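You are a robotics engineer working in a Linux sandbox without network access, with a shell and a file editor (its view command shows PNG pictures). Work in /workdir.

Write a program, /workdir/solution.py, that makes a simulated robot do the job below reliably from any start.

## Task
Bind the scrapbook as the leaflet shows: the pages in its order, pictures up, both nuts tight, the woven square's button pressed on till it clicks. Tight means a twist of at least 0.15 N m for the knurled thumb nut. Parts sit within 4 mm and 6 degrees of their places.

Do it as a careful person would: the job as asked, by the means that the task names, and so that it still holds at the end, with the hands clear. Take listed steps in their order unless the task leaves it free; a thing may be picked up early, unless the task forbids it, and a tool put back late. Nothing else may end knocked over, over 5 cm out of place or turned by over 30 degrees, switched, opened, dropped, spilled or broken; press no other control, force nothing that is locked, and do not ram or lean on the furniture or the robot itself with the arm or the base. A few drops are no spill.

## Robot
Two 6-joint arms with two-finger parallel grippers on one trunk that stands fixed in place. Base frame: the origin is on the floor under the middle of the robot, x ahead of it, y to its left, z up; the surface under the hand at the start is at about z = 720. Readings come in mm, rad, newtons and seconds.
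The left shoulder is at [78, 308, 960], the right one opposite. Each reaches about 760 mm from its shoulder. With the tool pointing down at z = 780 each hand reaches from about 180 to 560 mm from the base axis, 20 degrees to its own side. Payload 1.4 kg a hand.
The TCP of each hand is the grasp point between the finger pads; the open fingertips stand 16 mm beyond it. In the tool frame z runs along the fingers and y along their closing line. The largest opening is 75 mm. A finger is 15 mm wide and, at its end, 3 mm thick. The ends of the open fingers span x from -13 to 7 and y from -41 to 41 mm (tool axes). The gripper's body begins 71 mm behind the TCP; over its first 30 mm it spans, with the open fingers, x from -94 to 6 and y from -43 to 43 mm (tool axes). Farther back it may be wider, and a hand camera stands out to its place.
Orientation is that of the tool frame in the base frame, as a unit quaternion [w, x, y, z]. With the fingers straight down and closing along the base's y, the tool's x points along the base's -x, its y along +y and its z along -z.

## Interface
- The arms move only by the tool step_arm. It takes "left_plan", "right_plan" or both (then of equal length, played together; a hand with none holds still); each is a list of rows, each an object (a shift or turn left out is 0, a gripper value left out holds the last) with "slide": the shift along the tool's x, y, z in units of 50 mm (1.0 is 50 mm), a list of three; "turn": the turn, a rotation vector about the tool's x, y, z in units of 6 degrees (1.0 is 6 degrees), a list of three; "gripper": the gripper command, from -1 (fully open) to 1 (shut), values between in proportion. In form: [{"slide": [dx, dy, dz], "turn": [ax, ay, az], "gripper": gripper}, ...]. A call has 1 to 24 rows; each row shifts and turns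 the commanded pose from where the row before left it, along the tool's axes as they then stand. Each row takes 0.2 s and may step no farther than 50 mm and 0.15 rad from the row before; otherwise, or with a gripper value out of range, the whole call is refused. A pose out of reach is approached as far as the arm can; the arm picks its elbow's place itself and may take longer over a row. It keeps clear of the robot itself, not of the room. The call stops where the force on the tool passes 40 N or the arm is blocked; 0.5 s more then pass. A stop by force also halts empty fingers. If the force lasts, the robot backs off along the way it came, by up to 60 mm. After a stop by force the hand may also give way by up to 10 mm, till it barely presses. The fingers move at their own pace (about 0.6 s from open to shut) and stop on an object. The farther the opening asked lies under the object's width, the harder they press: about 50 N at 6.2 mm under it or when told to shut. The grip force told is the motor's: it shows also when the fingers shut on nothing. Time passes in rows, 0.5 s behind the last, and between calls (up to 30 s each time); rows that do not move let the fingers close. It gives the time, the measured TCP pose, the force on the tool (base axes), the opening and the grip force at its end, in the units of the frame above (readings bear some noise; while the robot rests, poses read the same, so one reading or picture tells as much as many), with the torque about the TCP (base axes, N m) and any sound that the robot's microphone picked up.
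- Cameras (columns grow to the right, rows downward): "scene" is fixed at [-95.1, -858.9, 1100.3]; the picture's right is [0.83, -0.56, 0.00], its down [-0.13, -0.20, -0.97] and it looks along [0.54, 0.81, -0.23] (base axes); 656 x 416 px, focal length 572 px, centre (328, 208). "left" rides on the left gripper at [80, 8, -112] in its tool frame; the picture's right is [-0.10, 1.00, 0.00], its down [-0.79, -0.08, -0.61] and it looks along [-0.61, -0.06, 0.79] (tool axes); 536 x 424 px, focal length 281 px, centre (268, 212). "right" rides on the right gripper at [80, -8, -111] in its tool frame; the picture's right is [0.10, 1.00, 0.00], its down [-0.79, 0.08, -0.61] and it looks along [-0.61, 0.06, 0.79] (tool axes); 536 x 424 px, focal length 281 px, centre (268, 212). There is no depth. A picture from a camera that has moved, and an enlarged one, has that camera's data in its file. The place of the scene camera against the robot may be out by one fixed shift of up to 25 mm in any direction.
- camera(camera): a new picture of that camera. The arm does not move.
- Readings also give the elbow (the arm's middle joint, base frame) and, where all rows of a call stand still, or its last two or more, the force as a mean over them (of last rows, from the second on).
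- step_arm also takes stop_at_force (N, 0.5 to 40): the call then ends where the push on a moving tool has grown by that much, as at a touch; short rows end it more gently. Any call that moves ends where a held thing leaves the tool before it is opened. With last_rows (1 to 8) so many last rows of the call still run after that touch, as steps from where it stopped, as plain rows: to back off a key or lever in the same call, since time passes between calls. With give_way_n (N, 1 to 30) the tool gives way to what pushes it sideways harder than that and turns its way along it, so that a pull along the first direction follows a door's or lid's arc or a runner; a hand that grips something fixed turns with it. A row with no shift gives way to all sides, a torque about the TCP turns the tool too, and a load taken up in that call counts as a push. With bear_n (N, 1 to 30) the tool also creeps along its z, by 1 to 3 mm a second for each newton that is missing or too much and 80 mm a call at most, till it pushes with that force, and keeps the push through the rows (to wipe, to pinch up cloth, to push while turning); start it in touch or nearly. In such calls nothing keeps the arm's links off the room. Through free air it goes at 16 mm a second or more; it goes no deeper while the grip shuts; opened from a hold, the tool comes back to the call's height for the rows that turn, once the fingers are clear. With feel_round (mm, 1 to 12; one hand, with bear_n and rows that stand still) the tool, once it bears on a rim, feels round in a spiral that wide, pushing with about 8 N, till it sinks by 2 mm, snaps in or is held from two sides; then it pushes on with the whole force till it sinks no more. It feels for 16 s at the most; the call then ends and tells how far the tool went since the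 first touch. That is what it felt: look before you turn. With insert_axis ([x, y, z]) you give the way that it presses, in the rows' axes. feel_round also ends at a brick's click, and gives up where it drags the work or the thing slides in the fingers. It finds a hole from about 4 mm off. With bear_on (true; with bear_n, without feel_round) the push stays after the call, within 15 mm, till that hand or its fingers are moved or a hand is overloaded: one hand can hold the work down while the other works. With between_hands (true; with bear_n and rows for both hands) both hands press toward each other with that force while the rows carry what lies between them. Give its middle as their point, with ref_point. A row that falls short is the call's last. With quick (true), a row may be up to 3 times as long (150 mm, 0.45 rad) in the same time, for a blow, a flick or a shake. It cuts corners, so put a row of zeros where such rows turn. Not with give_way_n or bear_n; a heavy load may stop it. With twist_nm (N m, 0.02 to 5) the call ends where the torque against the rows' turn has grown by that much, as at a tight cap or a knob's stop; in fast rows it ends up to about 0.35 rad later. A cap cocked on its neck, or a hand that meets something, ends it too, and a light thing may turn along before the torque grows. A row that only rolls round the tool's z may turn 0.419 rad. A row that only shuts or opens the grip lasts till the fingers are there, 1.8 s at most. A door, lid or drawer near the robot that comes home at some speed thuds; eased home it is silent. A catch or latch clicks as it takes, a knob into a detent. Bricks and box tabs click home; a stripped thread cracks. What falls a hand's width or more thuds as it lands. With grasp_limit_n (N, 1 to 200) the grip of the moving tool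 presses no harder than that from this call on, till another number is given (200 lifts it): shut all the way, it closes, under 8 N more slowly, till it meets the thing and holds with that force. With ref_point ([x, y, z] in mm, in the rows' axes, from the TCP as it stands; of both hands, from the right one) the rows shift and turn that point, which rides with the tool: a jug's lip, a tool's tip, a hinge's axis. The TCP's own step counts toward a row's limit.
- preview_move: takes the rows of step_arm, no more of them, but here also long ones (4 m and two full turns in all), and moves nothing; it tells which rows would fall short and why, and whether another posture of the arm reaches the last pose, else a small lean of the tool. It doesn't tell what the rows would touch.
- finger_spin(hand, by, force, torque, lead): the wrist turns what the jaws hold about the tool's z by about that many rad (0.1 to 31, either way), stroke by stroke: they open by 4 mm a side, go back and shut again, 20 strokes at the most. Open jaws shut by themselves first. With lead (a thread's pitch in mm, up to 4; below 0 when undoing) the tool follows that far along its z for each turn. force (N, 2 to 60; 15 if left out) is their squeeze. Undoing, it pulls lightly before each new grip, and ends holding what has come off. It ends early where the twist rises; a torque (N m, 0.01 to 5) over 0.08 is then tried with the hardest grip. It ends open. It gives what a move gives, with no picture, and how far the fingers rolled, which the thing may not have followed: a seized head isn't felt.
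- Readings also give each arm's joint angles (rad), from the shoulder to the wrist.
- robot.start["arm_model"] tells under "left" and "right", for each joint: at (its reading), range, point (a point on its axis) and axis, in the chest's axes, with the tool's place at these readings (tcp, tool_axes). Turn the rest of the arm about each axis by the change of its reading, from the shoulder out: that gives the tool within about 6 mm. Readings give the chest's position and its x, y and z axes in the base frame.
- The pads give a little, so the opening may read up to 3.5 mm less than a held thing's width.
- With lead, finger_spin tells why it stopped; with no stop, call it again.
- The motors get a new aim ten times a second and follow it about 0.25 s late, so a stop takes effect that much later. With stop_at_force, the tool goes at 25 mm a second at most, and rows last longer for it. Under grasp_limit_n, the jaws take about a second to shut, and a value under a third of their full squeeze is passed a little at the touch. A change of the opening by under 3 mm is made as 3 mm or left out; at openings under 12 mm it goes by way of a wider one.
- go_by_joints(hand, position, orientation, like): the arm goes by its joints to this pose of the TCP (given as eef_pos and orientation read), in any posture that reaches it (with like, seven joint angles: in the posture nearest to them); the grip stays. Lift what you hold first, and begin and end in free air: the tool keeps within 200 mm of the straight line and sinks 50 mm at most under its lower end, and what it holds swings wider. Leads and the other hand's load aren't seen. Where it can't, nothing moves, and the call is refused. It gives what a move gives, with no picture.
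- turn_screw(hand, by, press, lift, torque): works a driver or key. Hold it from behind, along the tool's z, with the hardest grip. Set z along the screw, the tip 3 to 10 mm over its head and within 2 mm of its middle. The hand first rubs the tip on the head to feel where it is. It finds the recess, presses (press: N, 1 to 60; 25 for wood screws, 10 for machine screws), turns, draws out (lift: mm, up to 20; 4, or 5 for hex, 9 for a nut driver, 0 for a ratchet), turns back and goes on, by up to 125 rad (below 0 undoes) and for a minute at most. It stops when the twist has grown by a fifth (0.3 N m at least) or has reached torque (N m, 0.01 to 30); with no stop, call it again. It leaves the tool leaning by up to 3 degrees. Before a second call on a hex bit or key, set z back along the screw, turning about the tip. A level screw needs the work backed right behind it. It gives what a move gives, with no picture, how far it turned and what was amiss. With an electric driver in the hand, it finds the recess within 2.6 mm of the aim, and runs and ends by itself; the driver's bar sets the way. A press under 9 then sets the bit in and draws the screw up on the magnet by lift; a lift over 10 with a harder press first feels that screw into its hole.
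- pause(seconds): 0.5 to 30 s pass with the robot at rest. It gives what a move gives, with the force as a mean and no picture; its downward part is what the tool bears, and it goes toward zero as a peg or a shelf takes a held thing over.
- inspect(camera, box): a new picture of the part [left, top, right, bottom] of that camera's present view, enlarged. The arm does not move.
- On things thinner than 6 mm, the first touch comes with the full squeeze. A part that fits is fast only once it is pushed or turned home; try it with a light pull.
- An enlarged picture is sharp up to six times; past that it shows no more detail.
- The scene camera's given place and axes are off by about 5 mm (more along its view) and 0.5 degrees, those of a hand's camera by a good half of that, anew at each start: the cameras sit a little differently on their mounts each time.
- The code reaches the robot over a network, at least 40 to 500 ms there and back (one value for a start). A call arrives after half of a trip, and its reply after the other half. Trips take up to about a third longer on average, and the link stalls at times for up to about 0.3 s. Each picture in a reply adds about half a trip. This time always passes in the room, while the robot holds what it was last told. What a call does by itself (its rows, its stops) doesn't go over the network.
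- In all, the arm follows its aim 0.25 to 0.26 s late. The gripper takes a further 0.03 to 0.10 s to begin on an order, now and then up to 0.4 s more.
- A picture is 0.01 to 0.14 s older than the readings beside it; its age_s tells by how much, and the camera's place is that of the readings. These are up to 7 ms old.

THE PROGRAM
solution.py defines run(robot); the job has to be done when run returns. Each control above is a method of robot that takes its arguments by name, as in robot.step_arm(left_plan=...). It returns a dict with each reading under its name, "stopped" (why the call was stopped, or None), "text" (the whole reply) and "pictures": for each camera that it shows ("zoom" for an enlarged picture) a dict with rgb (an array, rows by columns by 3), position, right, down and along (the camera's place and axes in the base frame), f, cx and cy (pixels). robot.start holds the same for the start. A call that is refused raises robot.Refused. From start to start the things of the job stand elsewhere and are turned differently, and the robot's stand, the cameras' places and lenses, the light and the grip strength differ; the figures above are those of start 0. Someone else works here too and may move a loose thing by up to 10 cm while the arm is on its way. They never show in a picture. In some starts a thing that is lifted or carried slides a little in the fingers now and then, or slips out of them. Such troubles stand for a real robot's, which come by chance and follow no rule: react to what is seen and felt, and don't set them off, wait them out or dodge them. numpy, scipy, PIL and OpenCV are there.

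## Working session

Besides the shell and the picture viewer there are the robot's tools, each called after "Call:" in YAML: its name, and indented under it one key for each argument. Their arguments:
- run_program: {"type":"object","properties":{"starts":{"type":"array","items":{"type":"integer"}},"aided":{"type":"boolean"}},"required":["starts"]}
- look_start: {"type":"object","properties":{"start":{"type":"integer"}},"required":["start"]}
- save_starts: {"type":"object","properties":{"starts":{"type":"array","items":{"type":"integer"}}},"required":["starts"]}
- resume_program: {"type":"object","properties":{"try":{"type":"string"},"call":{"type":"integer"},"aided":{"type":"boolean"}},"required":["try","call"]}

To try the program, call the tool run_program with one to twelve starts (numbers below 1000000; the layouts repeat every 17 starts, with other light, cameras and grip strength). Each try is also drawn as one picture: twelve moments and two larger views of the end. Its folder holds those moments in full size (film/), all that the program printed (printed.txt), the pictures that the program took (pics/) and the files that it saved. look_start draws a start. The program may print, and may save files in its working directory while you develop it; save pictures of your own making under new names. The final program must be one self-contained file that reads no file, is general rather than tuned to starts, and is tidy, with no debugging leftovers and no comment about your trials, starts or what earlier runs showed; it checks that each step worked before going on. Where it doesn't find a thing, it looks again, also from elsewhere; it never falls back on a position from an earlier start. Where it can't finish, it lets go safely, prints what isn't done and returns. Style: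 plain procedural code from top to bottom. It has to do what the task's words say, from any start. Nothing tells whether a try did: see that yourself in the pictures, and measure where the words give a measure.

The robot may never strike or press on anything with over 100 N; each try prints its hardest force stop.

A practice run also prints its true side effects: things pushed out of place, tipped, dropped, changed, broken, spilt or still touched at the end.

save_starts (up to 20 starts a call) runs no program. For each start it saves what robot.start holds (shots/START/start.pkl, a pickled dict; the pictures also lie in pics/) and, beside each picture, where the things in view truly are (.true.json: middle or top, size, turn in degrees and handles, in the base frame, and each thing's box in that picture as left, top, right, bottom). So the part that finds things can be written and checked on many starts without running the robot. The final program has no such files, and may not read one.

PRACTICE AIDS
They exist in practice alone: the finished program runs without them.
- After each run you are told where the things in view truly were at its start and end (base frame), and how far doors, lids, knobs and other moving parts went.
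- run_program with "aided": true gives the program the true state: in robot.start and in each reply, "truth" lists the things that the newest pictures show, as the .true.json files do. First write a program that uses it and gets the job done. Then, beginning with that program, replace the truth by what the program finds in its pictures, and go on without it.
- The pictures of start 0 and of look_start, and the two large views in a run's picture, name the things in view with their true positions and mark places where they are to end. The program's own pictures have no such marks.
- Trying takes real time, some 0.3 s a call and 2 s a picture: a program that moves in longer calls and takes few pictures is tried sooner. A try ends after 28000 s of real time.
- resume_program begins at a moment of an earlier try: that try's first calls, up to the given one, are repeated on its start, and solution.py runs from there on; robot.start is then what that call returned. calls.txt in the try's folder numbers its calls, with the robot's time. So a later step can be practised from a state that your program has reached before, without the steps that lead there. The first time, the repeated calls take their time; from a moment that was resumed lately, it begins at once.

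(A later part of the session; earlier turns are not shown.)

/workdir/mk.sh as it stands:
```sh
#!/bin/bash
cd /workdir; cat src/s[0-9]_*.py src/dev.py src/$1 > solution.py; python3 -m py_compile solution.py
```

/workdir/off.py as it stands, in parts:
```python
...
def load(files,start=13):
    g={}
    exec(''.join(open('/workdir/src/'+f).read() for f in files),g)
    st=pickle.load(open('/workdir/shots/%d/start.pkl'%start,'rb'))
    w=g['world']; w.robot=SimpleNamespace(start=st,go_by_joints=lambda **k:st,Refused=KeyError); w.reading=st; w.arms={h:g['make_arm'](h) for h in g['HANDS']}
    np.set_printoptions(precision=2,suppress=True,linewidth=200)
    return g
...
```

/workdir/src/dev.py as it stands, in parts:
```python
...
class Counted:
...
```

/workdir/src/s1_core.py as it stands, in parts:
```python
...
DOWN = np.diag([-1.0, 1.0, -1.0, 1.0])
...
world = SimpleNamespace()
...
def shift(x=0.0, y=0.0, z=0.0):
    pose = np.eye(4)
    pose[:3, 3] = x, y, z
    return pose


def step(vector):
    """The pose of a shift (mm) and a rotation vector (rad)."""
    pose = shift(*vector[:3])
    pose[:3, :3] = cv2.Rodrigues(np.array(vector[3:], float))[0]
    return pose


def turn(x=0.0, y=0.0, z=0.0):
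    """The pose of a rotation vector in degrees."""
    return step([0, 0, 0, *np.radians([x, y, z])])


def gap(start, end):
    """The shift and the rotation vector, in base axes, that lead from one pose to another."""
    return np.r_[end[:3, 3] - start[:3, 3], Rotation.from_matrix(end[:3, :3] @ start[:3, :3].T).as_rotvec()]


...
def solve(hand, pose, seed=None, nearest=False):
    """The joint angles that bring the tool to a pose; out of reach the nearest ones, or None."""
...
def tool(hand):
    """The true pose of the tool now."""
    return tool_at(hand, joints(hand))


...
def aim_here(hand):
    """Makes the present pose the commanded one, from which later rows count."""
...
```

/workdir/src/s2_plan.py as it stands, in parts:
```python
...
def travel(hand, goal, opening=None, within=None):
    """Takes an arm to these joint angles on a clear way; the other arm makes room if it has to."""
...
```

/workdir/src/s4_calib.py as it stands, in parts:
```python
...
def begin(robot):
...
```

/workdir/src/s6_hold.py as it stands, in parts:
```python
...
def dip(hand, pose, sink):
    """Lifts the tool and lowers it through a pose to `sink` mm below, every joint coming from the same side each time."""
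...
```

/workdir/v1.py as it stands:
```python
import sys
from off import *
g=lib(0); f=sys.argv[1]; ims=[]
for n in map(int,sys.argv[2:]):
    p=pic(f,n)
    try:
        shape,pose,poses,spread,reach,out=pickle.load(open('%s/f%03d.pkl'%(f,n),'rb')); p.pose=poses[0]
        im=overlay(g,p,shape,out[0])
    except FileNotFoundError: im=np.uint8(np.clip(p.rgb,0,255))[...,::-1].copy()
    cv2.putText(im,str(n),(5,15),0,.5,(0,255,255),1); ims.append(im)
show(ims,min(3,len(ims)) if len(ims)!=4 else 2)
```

```bash
cd /workdir && cat src/t_drift.py; grep -n "spacer\|dip" runs/032_start112/notes.txt | sed -n 22,50p | cut -c1-40 | tr '\n' ';'; cat > an27.py <<'E'
import pickle,sys,numpy as np
np.set_printoptions(precision=1,suppress=True,linewidth=200,sign=' ',floatmode='fixed')
L=pickle.load(open('runs/032_start%s/log.pkl'%sys.argv[1],'rb'))
for h,aim,q,J,F,T,t in L:
    if float(sys.argv[2])<t<float(sys.argv[3]): print(h[0],'%.0f'%t,(aim-q)*1000,(J@(aim-q))*[1,1,1,57,57,57],F)
E
python3 an27.py 112 520 680
```

```text
def run(robot):
    begin(Counted(robot)); h='left'
    travel(h, solve(h, shift(400,250,930) @ turn(y=-15) @ DOWN)); aim_here(h)
    q0 = world.arms[h].aim.copy(); A=np.array([10,35,25,20,20,20])*1e-3
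    def centre(name):
        qs=[]
        for s in (1,-1):
            send(h,[q0+s*A*k for k in (.7,1.4,1.4,1.05,.7,.35,0,0)]); qs.append(motor_angles(h))
        print(name, (jacobian(h,q0)[1]@(np.mean(qs,0)-q0))*[1,1,1,1e3,1e3,1e3], 'band', 500*(qs[0]-qs[1]), '%.0f'%world.reading['time'])
    T=tool_at(h,q0)
    centre('start'); centre('again')
    def cyc(d,calls,n):
        q1=solve(h,T@step(d),q0)
        for _ in range(calls): send(h,[q1,q0]*n)
    cyc([10,0,0,0,0,0],24,1); centre('24 calls x 2 rows 10mm')
    cyc([10,0,0,0,0,0],4,12); centre('4 calls x 24 rows 10mm')
    cyc([.5,0,0,0,0,0],24,1); centre('24 calls x 2 rows .5mm')
    cyc([40,0,0,0,0,0],4,12); centre('4 calls x 24 rows 40mm')
    cyc([0,0,0,0,0,.12],4,12); centre('4 calls x 24 rows turn')
    cyc([20,0,0,0,0,.12],2,12); centre('2 calls x 24 rows both')
    t=world.reading['time']; R=tool_at(h,q0); x,y,z,w=Rotation.from_matrix(R[:3,:3]).as_quat()
    world.reading=world.robot.go_by_joints(hand=h,position=list(R[:3,3]),orientation=[w,x,y,z],like=world.reading[h+'_joint angles'])
    print(world.reading['time']-t, world.reading['text'][:200]); centre('resync'); centre('again')
86: 570 p096   dip 1 [0. 0.] [-0.58 -0.4;88: 575 p097   dip 2 [0. 0.] [ 0.05 -0.6;90: 580 p098   dip 3 [0.49 0.35] [0.23 0;92: 585 p099   dip 4 [-0.19  0.57] [ 0.5;94: 590 p100   dip 5 [-0.6  0. ] [0.73 0;96: 595 p101   dip 6 [-0.19 -0.57] [1.2 ;98: 599 p102   dip 7 [ 0.49 -0.35] [1.91;100: 604 p103   dip 8 [ 1.08 -0.52] [2.4;102: 609 p104   dip 9 [ 0.27 -1.17] [2.6;104: 614 p105   dip 10 [-0.75 -0.94] [2.;106: 618 p106   dip 11 [-1.2  0. ] [3.16;108: 623 p107   dip 12 [-0.75  0.94] [3.;110: 628 p108   dip 13 [0.27 1.17] [3.88;112: 633 p109   dip 14 [1.08 0.52] [4.19;116: 640 p112   dip 0 [0. 0.] [0. 0. 0.];118: 645 p113   dip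 1 [0. 0.] [ 4.1   2.;120: 650 p114   dip 2 [0. 0.] [5.42 2.77;122: 655 p115   dip 3 [0.49 0.35] [5.66 ;125: 661 p117   dip 4 [-0.19  0.57] [5.8;127: 669 p118 checkpoint 06spacer call 3;140: 738 p125   dip 0 [0. 0.] [0. 0. 0.];143: 751 p126 ---- spacer;144: 761 p128 spacer score 1.00 share 0.;146: 780 p130   grip spacer 15.4 18.6;152: 802 p136   dip 0 [0. 0.] [0. 0. 0.];154: 809 p137 checkpoint 08spacer call 3;166: 876 p144   dip 0 [0. 0.] [0. 0. 0.];169: 889 p145 ---- spacer;170: 902 p148 spacer score 1.00 share 0.;l 526 [  3.1 -16.3 -12.7   6.2   8.1 -11.4] [ 3.2 -3.3 10.6 -0.4 -1.1 -0.8] [-0.5, 0.8, -2.1]
l 531 [ 1.0 -3.0  4.9 -8.3  0.7 -1.6] [ 0.4 -0.8  0.1 -0.2 -0.3 -0.1] [-0.5, 1.2, -1.2]
l 536 [ -2.7 -18.8   4.9  -0.1  -2.4   9.2] [ 1.6 -0.4  7.2 -0.7 -0.6  0.6] [0.0, 0.3, 0.3]
l 538 [-3.2 13.9  6.6 -5.9  6.7  7.7] [-2.2  4.0 -7.6  0.5  0.6  0.7] [0.4, 0.0, 0.8]
l 540 [ 0.4 10.1  7.6 -3.9  3.1  1.0] [-3.5  2.3 -6.3  0.5  0.6  0.1] [2.3, -2.0, -0.3]
l 541 [ -1.6 -20.2   1.0   3.6   3.1   0.6] [ 3.2 -0.5  8.8 -0.3 -0.9  0.2] [0.8, -0.6, -0.6]
l 542 [ -4.1 -19.6 -10.7   6.2  -6.0   0.9] [ 6.4 -2.6 11.3 -0.9 -1.1  0.1] [-0.4, -0.6, -1.3]
l 544 [ -2.8 -17.1 -14.6   9.3   1.1   0.5] [ 6.9 -2.2 11.1 -0.6 -1.2  0.2] [0.3, 0.4, -1.1]
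l 546 [ -2.3 -18.6  -5.3   6.2   0.8  -0.5] [ 4.5 -1.1  9.6 -0.4 -0.9  0.1] [1.1, -0.9, -0.6]
l 548 [  0.5 -13.8 -22.4  16.1  -0.7   1.3] [ 5.5 -3.6 11.6 -0.6 -1.0  0.0] [1.5, -0.8, -1.5]
l 551 [  4.5  13.2 -13.2   8.0   8.0   5.1] [-0.3 -1.2 -2.8  0.5  0.0  0.2] [-3.4, 3.8, -1.5]
r 558 [ -4.3  14.5  -9.4   4.3 -10.8  -7.4] [ 1.2 -0.1 -2.9  0.7  0.3 -0.1] [-6.1, 1.3, -0.9]
l 560 [ 0.8 11.8  7.1 -5.3  1.4 -1.3] [-2.2  2.0 -7.6  0.6  0.5 -0.1] [1.0, -1.4, 1.0]
l 566 [  3.6  22.9  17.7 -24.7   5.7   9.6] [ -3.2   1.7 -15.0   0.6   0.4   0.4] [0.3, -0.4, 3.9]
l 570 [  2.8  22.8  18.5 -30.5   6.0   3.5] [ -2.1   1.6 -14.9   0.6   0.2   0.1] [0.9, -0.8, 3.9]
l 575 [  1.7  26.6  11.6 -18.9   9.2   6.1] [ -2.2   3.0 -15.3   1.0   0.4   0.4] [0.2, -0.8, 4.0]
l 580 [  0.2  20.9  21.1 -31.0   3.2   5.8] [ -1.8   2.4 -14.7   0.4   0.3   0.4] [0.7, -0.8, 3.3]
l 585 [  0.2  19.7  27.1 -35.7   6.9   8.2] [ -1.8   3.2 -15.5   0.5   0.2   0.5] [0.3, -1.3, 4.9]
l 590 [ -1.1  22.5  21.6 -33.4   5.9   3.1] [ -0.9   3.3 -15.5   0.6   0.2   0.3] [0.6, -1.0, 3.3]
l 595 [ -1.9  26.6  12.9 -26.2   5.7   2.6] [ -0.4   3.3 -15.4   0.7   0.3   0.4] [-1.3, 0.5, 5.1]
l 599 [ -3.2  26.8  13.1 -27.2   5.0   8.0] [  0.1   3.3 -15.5   0.5   0.3   0.7] [0.3, -1.1, 4.5]
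l 604 [ -3.7  23.1  19.3 -28.4   9.4   5.8] [ -0.1   4.9 -15.3   0.8   0.2   0.7] [0.6, 0.1, 4.5]
l 609 [ -5.0  25.6  13.2 -24.6   3.6   5.3] [  0.2   4.3 -15.1   0.6   0.4   0.6] [-0.3, -0.5, 5.4]
l 614 [ -3.7  24.9  18.3 -33.1  11.6   7.4] [  1.0   4.3 -15.6   0.7  -0.0   0.8] [-0.2, 0.3, 3.8]
l 618 [ -5.3  24.7  16.8 -29.6   4.0   5.6] [  0.5   4.3 -15.4   0.5   0.3   0.7] [-0.6, 0.8, 3.8]
l 623 [ -7.5  23.7  20.2 -35.3   7.1  -1.7] [  1.9   5.6 -15.5   0.7   0.1   0.5] [-0.4, 1.5, 2.9]
l 628 [ -7.4  25.7  14.9 -29.1   6.5  -2.4] [  1.7   5.5 -15.3   0.8   0.2   0.4] [-0.2, -0.1, 3.3]
l 633 [ -7.4  27.6   8.0 -23.5   4.3   2.7] [  1.9   4.6 -14.6   0.6   0.3   0.6] [-0.8, 2.4, 3.2]
l 635 [ -5.0 -25.7  -4.3 -10.0   6.1  -0.3] [ 7.9 -3.0 14.4 -1.4 -1.9  0.3] [1.7, -0.3, -1.1]
l 640 [ -8.6  27.5  11.9 -30.0   2.9  -6.9] [  2.4   5.1 -15.3   0.7   0.3   0.2] [0.6, 0.2, 3.6]
l 645 [ -8.9  27.5  11.6 -30.8   8.2  -0.2] [  3.3   5.4 -15.1   0.6   0.0   0.7] [-0.8, 0.5, 3.3]
l 650 [-10.7  26.7  11.3 -25.4   6.1  -4.1] [  2.9   6.7 -14.9   0.8   0.3   0.5] [-0.3, 0.5, 4.5]
l 655 [ -9.9  25.4  12.4 -30.7   3.3  -4.9] [  3.1   5.4 -14.4   0.5   0.2   0.4] [-0.9, 2.2, 3.0]
l 659 [ -8.4  21.0   8.7 -29.2   5.6   0.0] [  3.9   3.7 -11.2   0.2  -0.2   0.6] [-0.3, 0.8, -0.1]
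l 661 [ -2.2  25.7   8.4  -4.0 -13.7  -2.2] [ -5.2   3.9 -15.1   0.7   1.7  -0.2] [1.2, 1.1, 1.5]
l 664 [ -8.4  33.8  13.4 -36.0 -21.6 -13.2] [ -0.8   2.7 -19.1  -0.1   1.3  -0.6] [-0.7, 1.9, 5.5]
l 666 [ 1.0 -0.1  4.9 -5.8 -1.8 -1.0] [-0.7 -0.4 -1.1 -0.1  0.0 -0.1] [-0.8, -0.4, 0.6]
l 669 [ -0.3 -23.1  -8.9   6.3   1.3   2.8] [ 3.2 -3.0 13.6 -1.0 -1.1  0.2] [-0.2, 0.1, -1.7]
r 680 [-2.7 -9.9  3.0  0.6 11.1  9.1] [-1.1 -1.5  0.7 -0.4  0.2 -0.7] [2.3, -1.8, 0.4]
```

```bash
cd /workdir && cat > src/t_drift.py <<'E'
def run(robot):
    begin(Counted(robot)); h='left'
    P=shift(445,-30,900) @ turn(y=-25) @ DOWN
    travel(h, solve(h, P)); aim_here(h)
    real=world.robot.step_arm
    for digits in (None,3,2):
        state=SimpleNamespace(err=np.eye(4))
        def rounded(**kw):
            rows=[]
            for row in kw[h+'_plan']:
                want=state.err @ step(np.r_[np.multiply(row['slide'],50),np.radians(np.multiply(row['turn'],6))])
                c=gap(np.eye(4),want); s=np.round(c[:3]/50,digits); t=np.round(np.degrees(c[3:])/6,digits)
                state.err=inv(step(np.r_[s*50,np.radians(t*6)]))@want
                rows.append(dict(row,slide=list(s),turn=list(t)))
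            return real(**{h+'_plan':rows})
        world.robot.step_arm=rounded if digits else real
        aim_here(h); out=[]
        for i in range(20):
            dip(h,P,7); out.append(gap(P,tool(h))*[1,1,1,57,57,57])
        out=np.array(out); print(digits,'first',out[1:6].mean(0),'last',out[-5:].mean(0),'jitter',np.diff(out,axis=0).std(0)/1.41)
E
./mk.sh t_drift.py && echo ok
```

```text
ok
```

Call:
run_program:
  starts: [112]

```text
start 112: the program ran to its end; ended at 267 s after 67 calls; force stops 0; side effects: none; picture: runs/033_start112/film.png
truly, at the start (base frame, mm): red scrapbook page middle [516.0, -308.0, 797.0], turned 180.0 degrees; spine spacer middle [485.0, 220.0, 735.0], turned -91.0 degrees; orange scrapbook page middle [348.0, -308.0, 797.0], turned 180.0 degrees; spine spacer middle [485.0, 176.0, 735.0], turned -90.0 degrees; yellow scrapbook page middle [432.0, -308.0, 797.0], turned 180.0 degrees; spine spacer middle [485.0, 132.0, 735.0], turned -89.0 degrees; green scrapbook page middle [474.0, -308.0, 797.0], turned -180.0 degrees; spine spacer middle [485.0, 88.0, 735.0], turned -91.0 degrees; purple scrapbook page middle [390.0, -308.0, 797.0], turned -180.0 degrees; spine spacer middle [485.0, 44.0, 735.0], turned -90.0 degrees; scrapbook front cover middle [555.0, -308.0, 792.0], turned 180.0 degrees; woven square middle [378.0, 195.0, 737.0], turned -87.0 degrees; wooden button middle [530.0, -9.0, 725.0], turned 140.0 degrees; knurled thumb nut middle [647.0, 225.0, 726.0], turned -25.0 degrees; knurled thumb nut middle [380.0, -203.0, 726.0], turned 127.0 degrees; scrapbook back cover middle [445.0, -83.0, 756.0], turned -90.0 degrees
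truly, at the end (base frame, mm): red scrapbook page middle [516.0, -308.0, 797.0], turned 180.0 degrees; spine spacer middle [485.0, 220.0, 735.0], turned -91.0 degrees; orange scrapbook page middle [348.0, -308.0, 797.0], turned 180.0 degrees; spine spacer middle [485.0, 176.0, 735.0], turned -90.0 degrees; yellow scrapbook page middle [432.0, -308.0, 797.0], turned 180.0 degrees; spine spacer middle [485.0, 132.0, 735.0], turned -89.0 degrees; green scrapbook page middle [474.0, -308.0, 797.0], turned -180.0 degrees; spine spacer middle [485.0, 88.0, 735.0], turned -91.0 degrees; purple scrapbook page middle [390.0, -308.0, 797.0], turned -180.0 degrees; spine spacer middle [485.0, 44.0, 735.0], turned -90.0 degrees; scrapbook front cover middle [555.0, -308.0, 792.0], turned 180.0 degrees; woven square middle [378.0, 195.0, 737.0], turned -87.0 degrees; wooden button middle [530.0, -9.0, 725.0], turned 140.0 degrees; knurled thumb nut middle [647.0, 225.0, 726.0], turned -25.0 degrees; knurled thumb nut middle [380.0, -203.0, 726.0], turned 127.0 degrees; scrapbook back cover middle [445.0, -83.0, 756.0], turned -90.0 degrees
None first [-0.12  0.34 -7.88  0.06  0.07 -0.06] last [ -0.74   0.62 -10.98   0.35  -0.05  -0.62] jitter [0.74 0.8  1.42 0.14 0.14 0.25]
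3 first [-0.74  0.74 -7.4   0.06  0.17 -0.08] last [-0.7   1.12 -6.3   0.07  0.12 -0.12] jitter [0.88 1.04 1.33 0.14 0.12 0.3 ]
2 first [-0.1   0.24 -8.5   0.09  0.12 -0.07] last [-0.02  0.22 -7.54  0.09  0.1  -0.07] jitter [0.52 0.71 1.62 0.1  0.12 0.17]
```

```bash
cd /workdir; for s in 103 104 108 116; do sed -n '/checkpoint 13nut/,$p' runs/032_start$s/notes.txt | grep -m3 "  cover" | cut -c1-70; done; python3 v1.py runs/032_start104 245 246 247 251 252 248
```

```text
2150 p237   cover 0.65 [-0.38 -0.26  0.29 -0.34 -0.   -0.63]
2152 p238   cover 0.66 [-0.35 -0.24  0.18 -0.33  0.04 -0.64]
2152 p240   cover 0.66 [-0.31 -0.37  0.24 -0.32  0.04 -0.63]
2130 p246   cover 0.55 [-9.25 -1.24 -0.1   0.23  0.83 -0.45]
2131 p247   cover 0.43 [-1.05 -1.63  0.29  0.03  0.11  0.42]
2131 p249   cover 0.43 [-0.97 -1.65  0.31  0.02  0.09  0.4 ]
2022 p250   cover 0.52 [-0.12 -1.38  0.43 -0.15 -0.01 -0.2 ]
2024 p251   cover 0.53 [ 0.89  0.39  0.54 -0.26  0.03  0.07]
2024 p253   cover 0.53 [ 0.96  0.38  0.55 -0.25  0.02  0.08]
2120 p268   cover 0.65 [-0.22 -2.17 -0.59 -0.47 -0.16 -0.51]
2122 p269   cover 0.68 [-0.03 -0.61 -0.38 -0.41  0.   -0.51]
2122 p271   cover 0.67 [-0.01 -0.58 -0.24 -0.42  0.   -0.5 ]
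```

View /tmp/m.png

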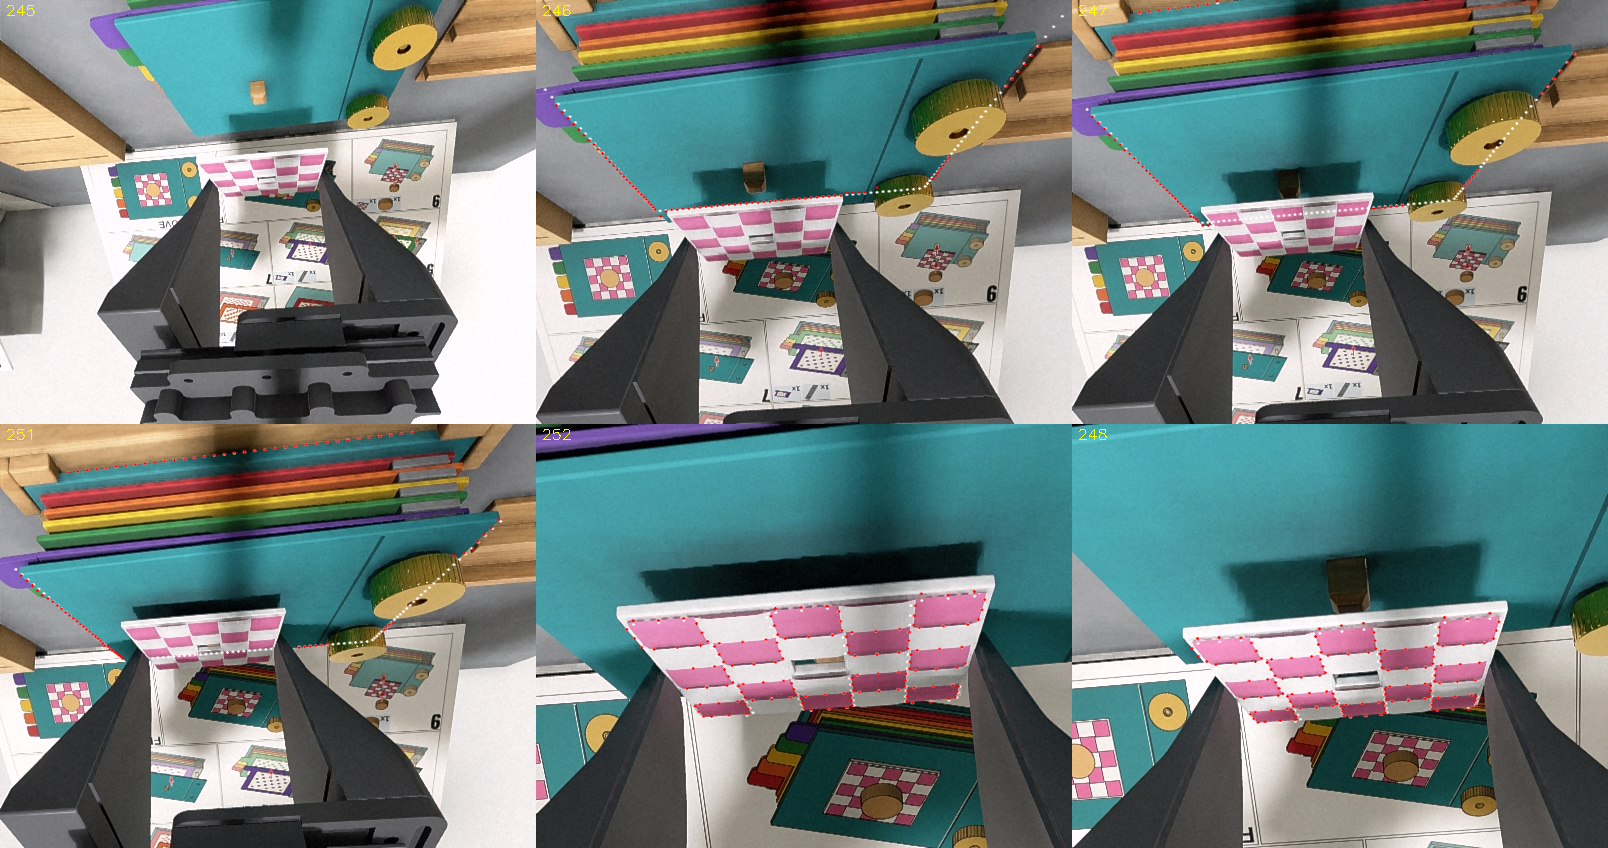

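```bash
cd /workdir && wc -l src/*.py && cat src/s1_core.py && cat mk.sh
```

```text
   59 src/dev.py
  294 src/s1_core.py
  205 src/s2_plan.py
  258 src/s3_vision.py
  149 src/s4_calib.py
   87 src/s5_parts.py
  216 src/s6_hold.py
  212 src/s7_pages.py
  138 src/s8_nuts.py
  110 src/s9_top.py
   15 src/t_cal.py
    4 src/t_cover.py
   20 src/t_drift.py
   11 src/t_full.py
   12 src/t_motion.py
   92 src/t_nut.py
   10 src/t_page.py
   34 src/t_push.py
 1926 total
"""Binds the scrapbook: pages and spacers, front cover, two nuts, woven square, button.

Lengths are in mm. Poses are 4 x 4 matrices in the base frame unless named otherwise. The book's frame
lies in the middle of the back cover's upper face, with y toward the spine and z up.
"""
from itertools import product
from types import SimpleNamespace

import cv2
import numpy as np
from numpy.linalg import inv, norm
from scipy.optimize import least_squares
from scipy.spatial.transform import Rotation

HANDS = ("left", "right")
OTHER = {"left": "right", "right": "left"}
JOINTS = [0, 1, 3, 4, 5, 6]
DOWN = np.diag([-1.0, 1.0, -1.0, 1.0])
FULL_OPENING = 75.0
FRICTION = np.array([0.005, 0.014, 0.007, 0.005, 0.009, 0.007])  # rad that a moving joint trails its aim
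LEVER = np.array([450.0, 450.0, 350.0, 250.0, 200.0, 100.0])  # mm at the tool for a rad at the joint
STIFFNESS = np.array([80.0, 80.0, 80.0, 10.0, 10.0, 10.0])  # N m for a rad between a joint and its aim
STRAIGHT_ELBOW = 0.24

world = SimpleNamespace()


# ---------------------------------------------------------------- geometry

def shift(x=0.0, y=0.0, z=0.0):
    pose = np.eye(4)
    pose[:3, 3] = x, y, z
    return pose


def step(vector):
    """The pose of a shift (mm) and a rotation vector (rad)."""
    pose = shift(*vector[:3])
    pose[:3, :3] = cv2.Rodrigues(np.array(vector[3:], float))[0]
    return pose


def turn(x=0.0, y=0.0, z=0.0):
    """The pose of a rotation vector in degrees."""
    return step([0, 0, 0, *np.radians([x, y, z])])


def gap(start, end):
    """The shift and the rotation vector, in base axes, that lead from one pose to another."""
    return np.r_[end[:3, 3] - start[:3, 3], Rotation.from_matrix(end[:3, :3] @ start[:3, :3].T).as_rotvec()]


def moved(pose, vector):
    """A pose after a shift and a turn about its own origin, both in base axes."""
    result = step(vector) @ pose
    result[:3, 3] = pose[:3, 3] + vector[:3]
    return result


def about(pose, pivot, rotation):
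    """A pose after a rotation, in base axes, about one of its own points."""
    result = rotation @ pose
    result[:3, 3] += placed(pose, pivot) - placed(result, pivot)
    return result


def placed(pose, points):
    return np.asarray(points, float) @ pose[:3, :3].T + pose[:3, 3]


def heading(pose):
    return np.degrees(np.arctan2(pose[1, 0], pose[0, 0]))


# ---------------------------------------------------------------- kinematics

def read_tool(hand):
    w, x, y, z = world.reading[hand + "_orientation"]
    pose = shift(*world.reading[hand + "_eef_pos"])
    pose[:3, :3] = Rotation.from_quat([x, y, z, w]).as_matrix()
    return pose


def read_camera(picture):
    pose = shift(*picture["position"])
    axes = np.column_stack([picture["right"], picture["down"], picture["along"]])
    pose[:3, :3] = Rotation.from_matrix(axes).as_matrix()
    return pose


def make_arm(hand):
    model = world.robot.start["arm_model"][hand]
    chest = np.array(world.robot.start["chest position"])
    axes = np.array(model["axis"])[JOINTS]
    tool = shift(*(chest + model["tcp"]))
    tool[:3, :3] = Rotation.from_matrix(np.array(model["tool_axes"]).T).as_matrix()
    at = np.array(model["at"])[JOINTS]
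    return SimpleNamespace(
        at=at, limits=np.array(model["range"])[JOINTS], axes=axes / norm(axes, axis=1)[:, None],
        points=chest + np.array(model["point"])[JOINTS], tool=tool,
        mount=inv(tool) @ read_camera(world.robot.start["pictures"][hand]),
        base=np.eye(4), offsets=np.zeros(6), give=np.zeros(3), lens=np.eye(4),
        aim=at.copy(), way=np.zeros(6), sag=np.zeros(6), friction=FRICTION.copy(),
        opening=FULL_OPENING, held=None, load=None, grasped=0.0, balance=np.ones(3))


def chain(hand, angles):
    """The tool's pose, and a point and the direction of each joint's axis."""
    arm = world.arms[hand]
    pose, link = arm.base, np.eye(4)
    points, axes = np.empty((6, 3)), np.empty((6, 3))
    for i in range(6):
        points[i] = pose[:3, :3] @ arm.points[i] + pose[:3, 3]
        axes[i] = pose[:3, :3] @ arm.axes[i]
        link[:3, :3] = cv2.Rodrigues(arm.axes[i] * (angles[i] - arm.at[i]))[0]
        link[:3, 3] = arm.points[i] - link[:3, :3] @ arm.points[i]
        pose = pose @ link
    return pose @ arm.tool, points, axes


def tool_at(hand, angles):
    return chain(hand, angles)[0]


def jacobian(hand, angles):
    pose, points, axes = chain(hand, angles)
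    return pose, np.vstack([np.cross(axes, pose[:3, 3] - points).T, axes.T])


def solve(hand, pose, seed=None, nearest=False):
    """The joint angles that bring the tool to a pose; out of reach the nearest ones, or None."""
    arm = world.arms[hand]
    if seed is None:
        toward = placed(pose, [-44, 0, -166]) - arm.points[0]
        seed = [np.arctan2(toward[1], toward[0]) * arm.axes[0, 2], 0.7, 1.6, 0.5, 1.57, 0.0]
    angles, weight = np.array(seed, float), np.array([1, 1, 1, 200, 200, 200.0])
    for _ in range(30):
        now, slope = jacobian(hand, angles)
        error, slope = gap(now, pose) * weight, slope * weight[:, None]
        if norm(error) < 0.02:
            return angles
        change = np.linalg.solve(slope.T @ slope + 20 * np.eye(6), slope.T @ error)
        angles = angles + change * min(1, 0.5 / np.abs(change).max())
        angles[2] = max(angles[2], STRAIGHT_ELBOW + 0.1)
    return angles if nearest else None


def joint_errors(hand, angles):
    """How far the joints truly stand from their readings: fixed offsets, and give under the arm's weight."""
    arm = world.arms[hand]
    pose, points, axes = chain(hand, angles)
    masses = np.array([(points[1] + points[2]) / 2, (points[2] + points[3]) / 2, placed(pose, [-44, 0, -150])])
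    moments = [np.cross(masses[i:] - points[i + 1], [0, 0, -0.012]).sum(0) @ axes[i + 1] for i in range(3)]
    return arm.offsets + np.r_[0, arm.give * moments, 0, 0]


def motor_angles(hand):
    return solve(hand, world.arms[hand].base @ read_tool(hand), np.array(world.reading[hand + "_joint angles"])[JOINTS], True)


def joints(hand):
    """The true joint angles now."""
    angles = motor_angles(hand)
    return angles + joint_errors(hand, angles)


def tool(hand):
    """The true pose of the tool now."""
    return tool_at(hand, joints(hand))


def as_read(hand, angles):
    """The readings at which the joints truly stand at these angles."""
    return angles - joint_errors(hand, angles - joint_errors(hand, angles))


# ---------------------------------------------------------------- moving

def heed(reply):
    """Keeps the readings of a reply, and any sound that it tells of."""
    world.reading = reply
    world.sounds += str(reply.get("heard", ""))


def aim_here(hand):
    """Makes the present pose the commanded one, from which later rows count."""
    reading = world.reading
    world.arms[hand].aim, world.arms[hand].sag = motor_angles(hand), np.zeros(6)
    try:
        heed(world.robot.go_by_joints(hand=hand, position=reading[hand + "_eef_pos"],
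                                      orientation=reading[hand + "_orientation"], like=reading[hand + "_joint angles"]))
    except world.robot.Refused:
        pass


def send(hand, aims, opening=None, **options):
    """Plays motor aims as rows. False if the robot stopped the move."""
    arm = world.arms[hand]
    rows, reached = [], []
    before = arm.aim
    for aim in np.clip(aims, arm.limits[:, 0] + 0.015, arm.limits[:, 1] - 0.015):
        size = gap(tool_at(hand, before), tool_at(hand, aim))
        parts = int(max(norm(size[:3]) / 45, norm(size[3:]) / 0.135)) + 1
        for part in np.linspace(before, aim, parts + 1)[1:]:
            change = gap(np.eye(4), inv(tool_at(hand, before)) @ tool_at(hand, part))
            rows.append({"slide": list(change[:3] / 50), "turn": list(np.degrees(change[3:]) / 6)})
            reached.append(part)
            before = part
    if opening is not None:
        rows[0]["gripper"] = 1 - 2 * opening / FULL_OPENING
        arm.opening = opening
    for first in range(0, len(rows), 24):
        heed(world.robot.step_arm(**{hand + "_plan": rows[first:first + 24]}, **options))
        if world.reading.get("heard"): note("heard", world.reading["heard"])
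        if world.reading["stopped"]:
            note("stopped:", world.reading["stopped"])
            for name in HANDS:
                world.arms[name].aim = motor_angles(name)
            return False
        if any("out of reach" in name for name in world.reading):
            note("out of reach", [v for k, v in world.reading.items() if "out of reach" in k])
            aim_here(hand)
            return False
        arm.aim = reached[first:first + 24][-1]
    return True


def follow(hand, path, force=(0, 0, 0), **options):
    """Runs through true joint angles, bearing with `force` on what the tool meets.

    A moving joint's aim leads it by what friction holds it back.
    """
    arm = world.arms[hand]
    aims, before, arm.way = [], joints(hand), np.zeros(6)
    for angles in path:
        moving = np.abs(angles - before) * LEVER > 0.25
        arm.way = np.where(moving, np.sign(angles - before), arm.way)
        before = np.where(moving, angles, before)
        bearing = np.array(force) @ jacobian(hand, before)[1][:3] / 1000 / STIFFNESS
        aims.append(as_read(hand, before) + arm.sag + arm.way * arm.friction + bearing)
    return send(hand, aims, **options)


def settle(hand, angles, within, rounds=4):
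    """Nudges the joints in free air till the tool is within so many mm of their pose, and learns their friction."""
    arm = world.arms[hand]
    for left in range(rounds, -1, -1):
        now = joints(hand)
        error = np.clip(angles - now, -0.01, 0.01) * np.abs(arm.way)
        arm.friction = np.clip(arm.friction + 0.15 * arm.way * error, 0.4 * FRICTION, 2 * FRICTION)
        arm.sag = np.clip(arm.sag + 0.25 * error, -0.012, 0.012)
        miss = gap(tool_at(hand, now), tool_at(hand, angles))
        if max(norm(miss[:3]), 100 * norm(miss[3:])) < within or not left or not follow(hand, [angles]):
            return


def eased(count):
    """Shares of a way, one a row, that start and end gently."""
    share = np.arange(1, count + 1) / count
    return 0.35 * share + 0.65 * (1 - np.cos(np.pi * share)) / 2


def line(hand, start, pose, pace):
    """Joint angles along the straight way from the angles `start` to a pose, or None."""
    begin = tool_at(hand, start)
    way = gap(begin, pose)
    path = [start]
    for share in eased(int(max(norm(way[:3]), 250 * norm(way[3:])) / pace) + 1):
        path.append(solve(hand, moved(begin, way * share), path[-1]))
        if path[-1] is None:
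            return None
    return path[1:]


def glide(hand, pose, pace=12.0, within=None, **options):
    """Moves the tool straight to a pose, by about `pace` mm a row."""
    path = line(hand, joints(hand), pose, pace)
    if path is None or not follow(hand, path, **options):
        return False
    if within:
        settle(hand, path[-1], within)
    return True


def grip(hand, opening, force=200):
    """Moves the fingers alone and gives the opening that they come to."""
    send(hand, [world.arms[hand].aim] * 3, opening, grasp_limit_n=force)
    return width(hand)


def width(hand):
    return world.reading[hand + "_grip_width"]


#!/bin/bash
cd /workdir; cat src/s[0-9]_*.py src/dev.py src/$1 > solution.py; python3 -m py_compile solution.py
```

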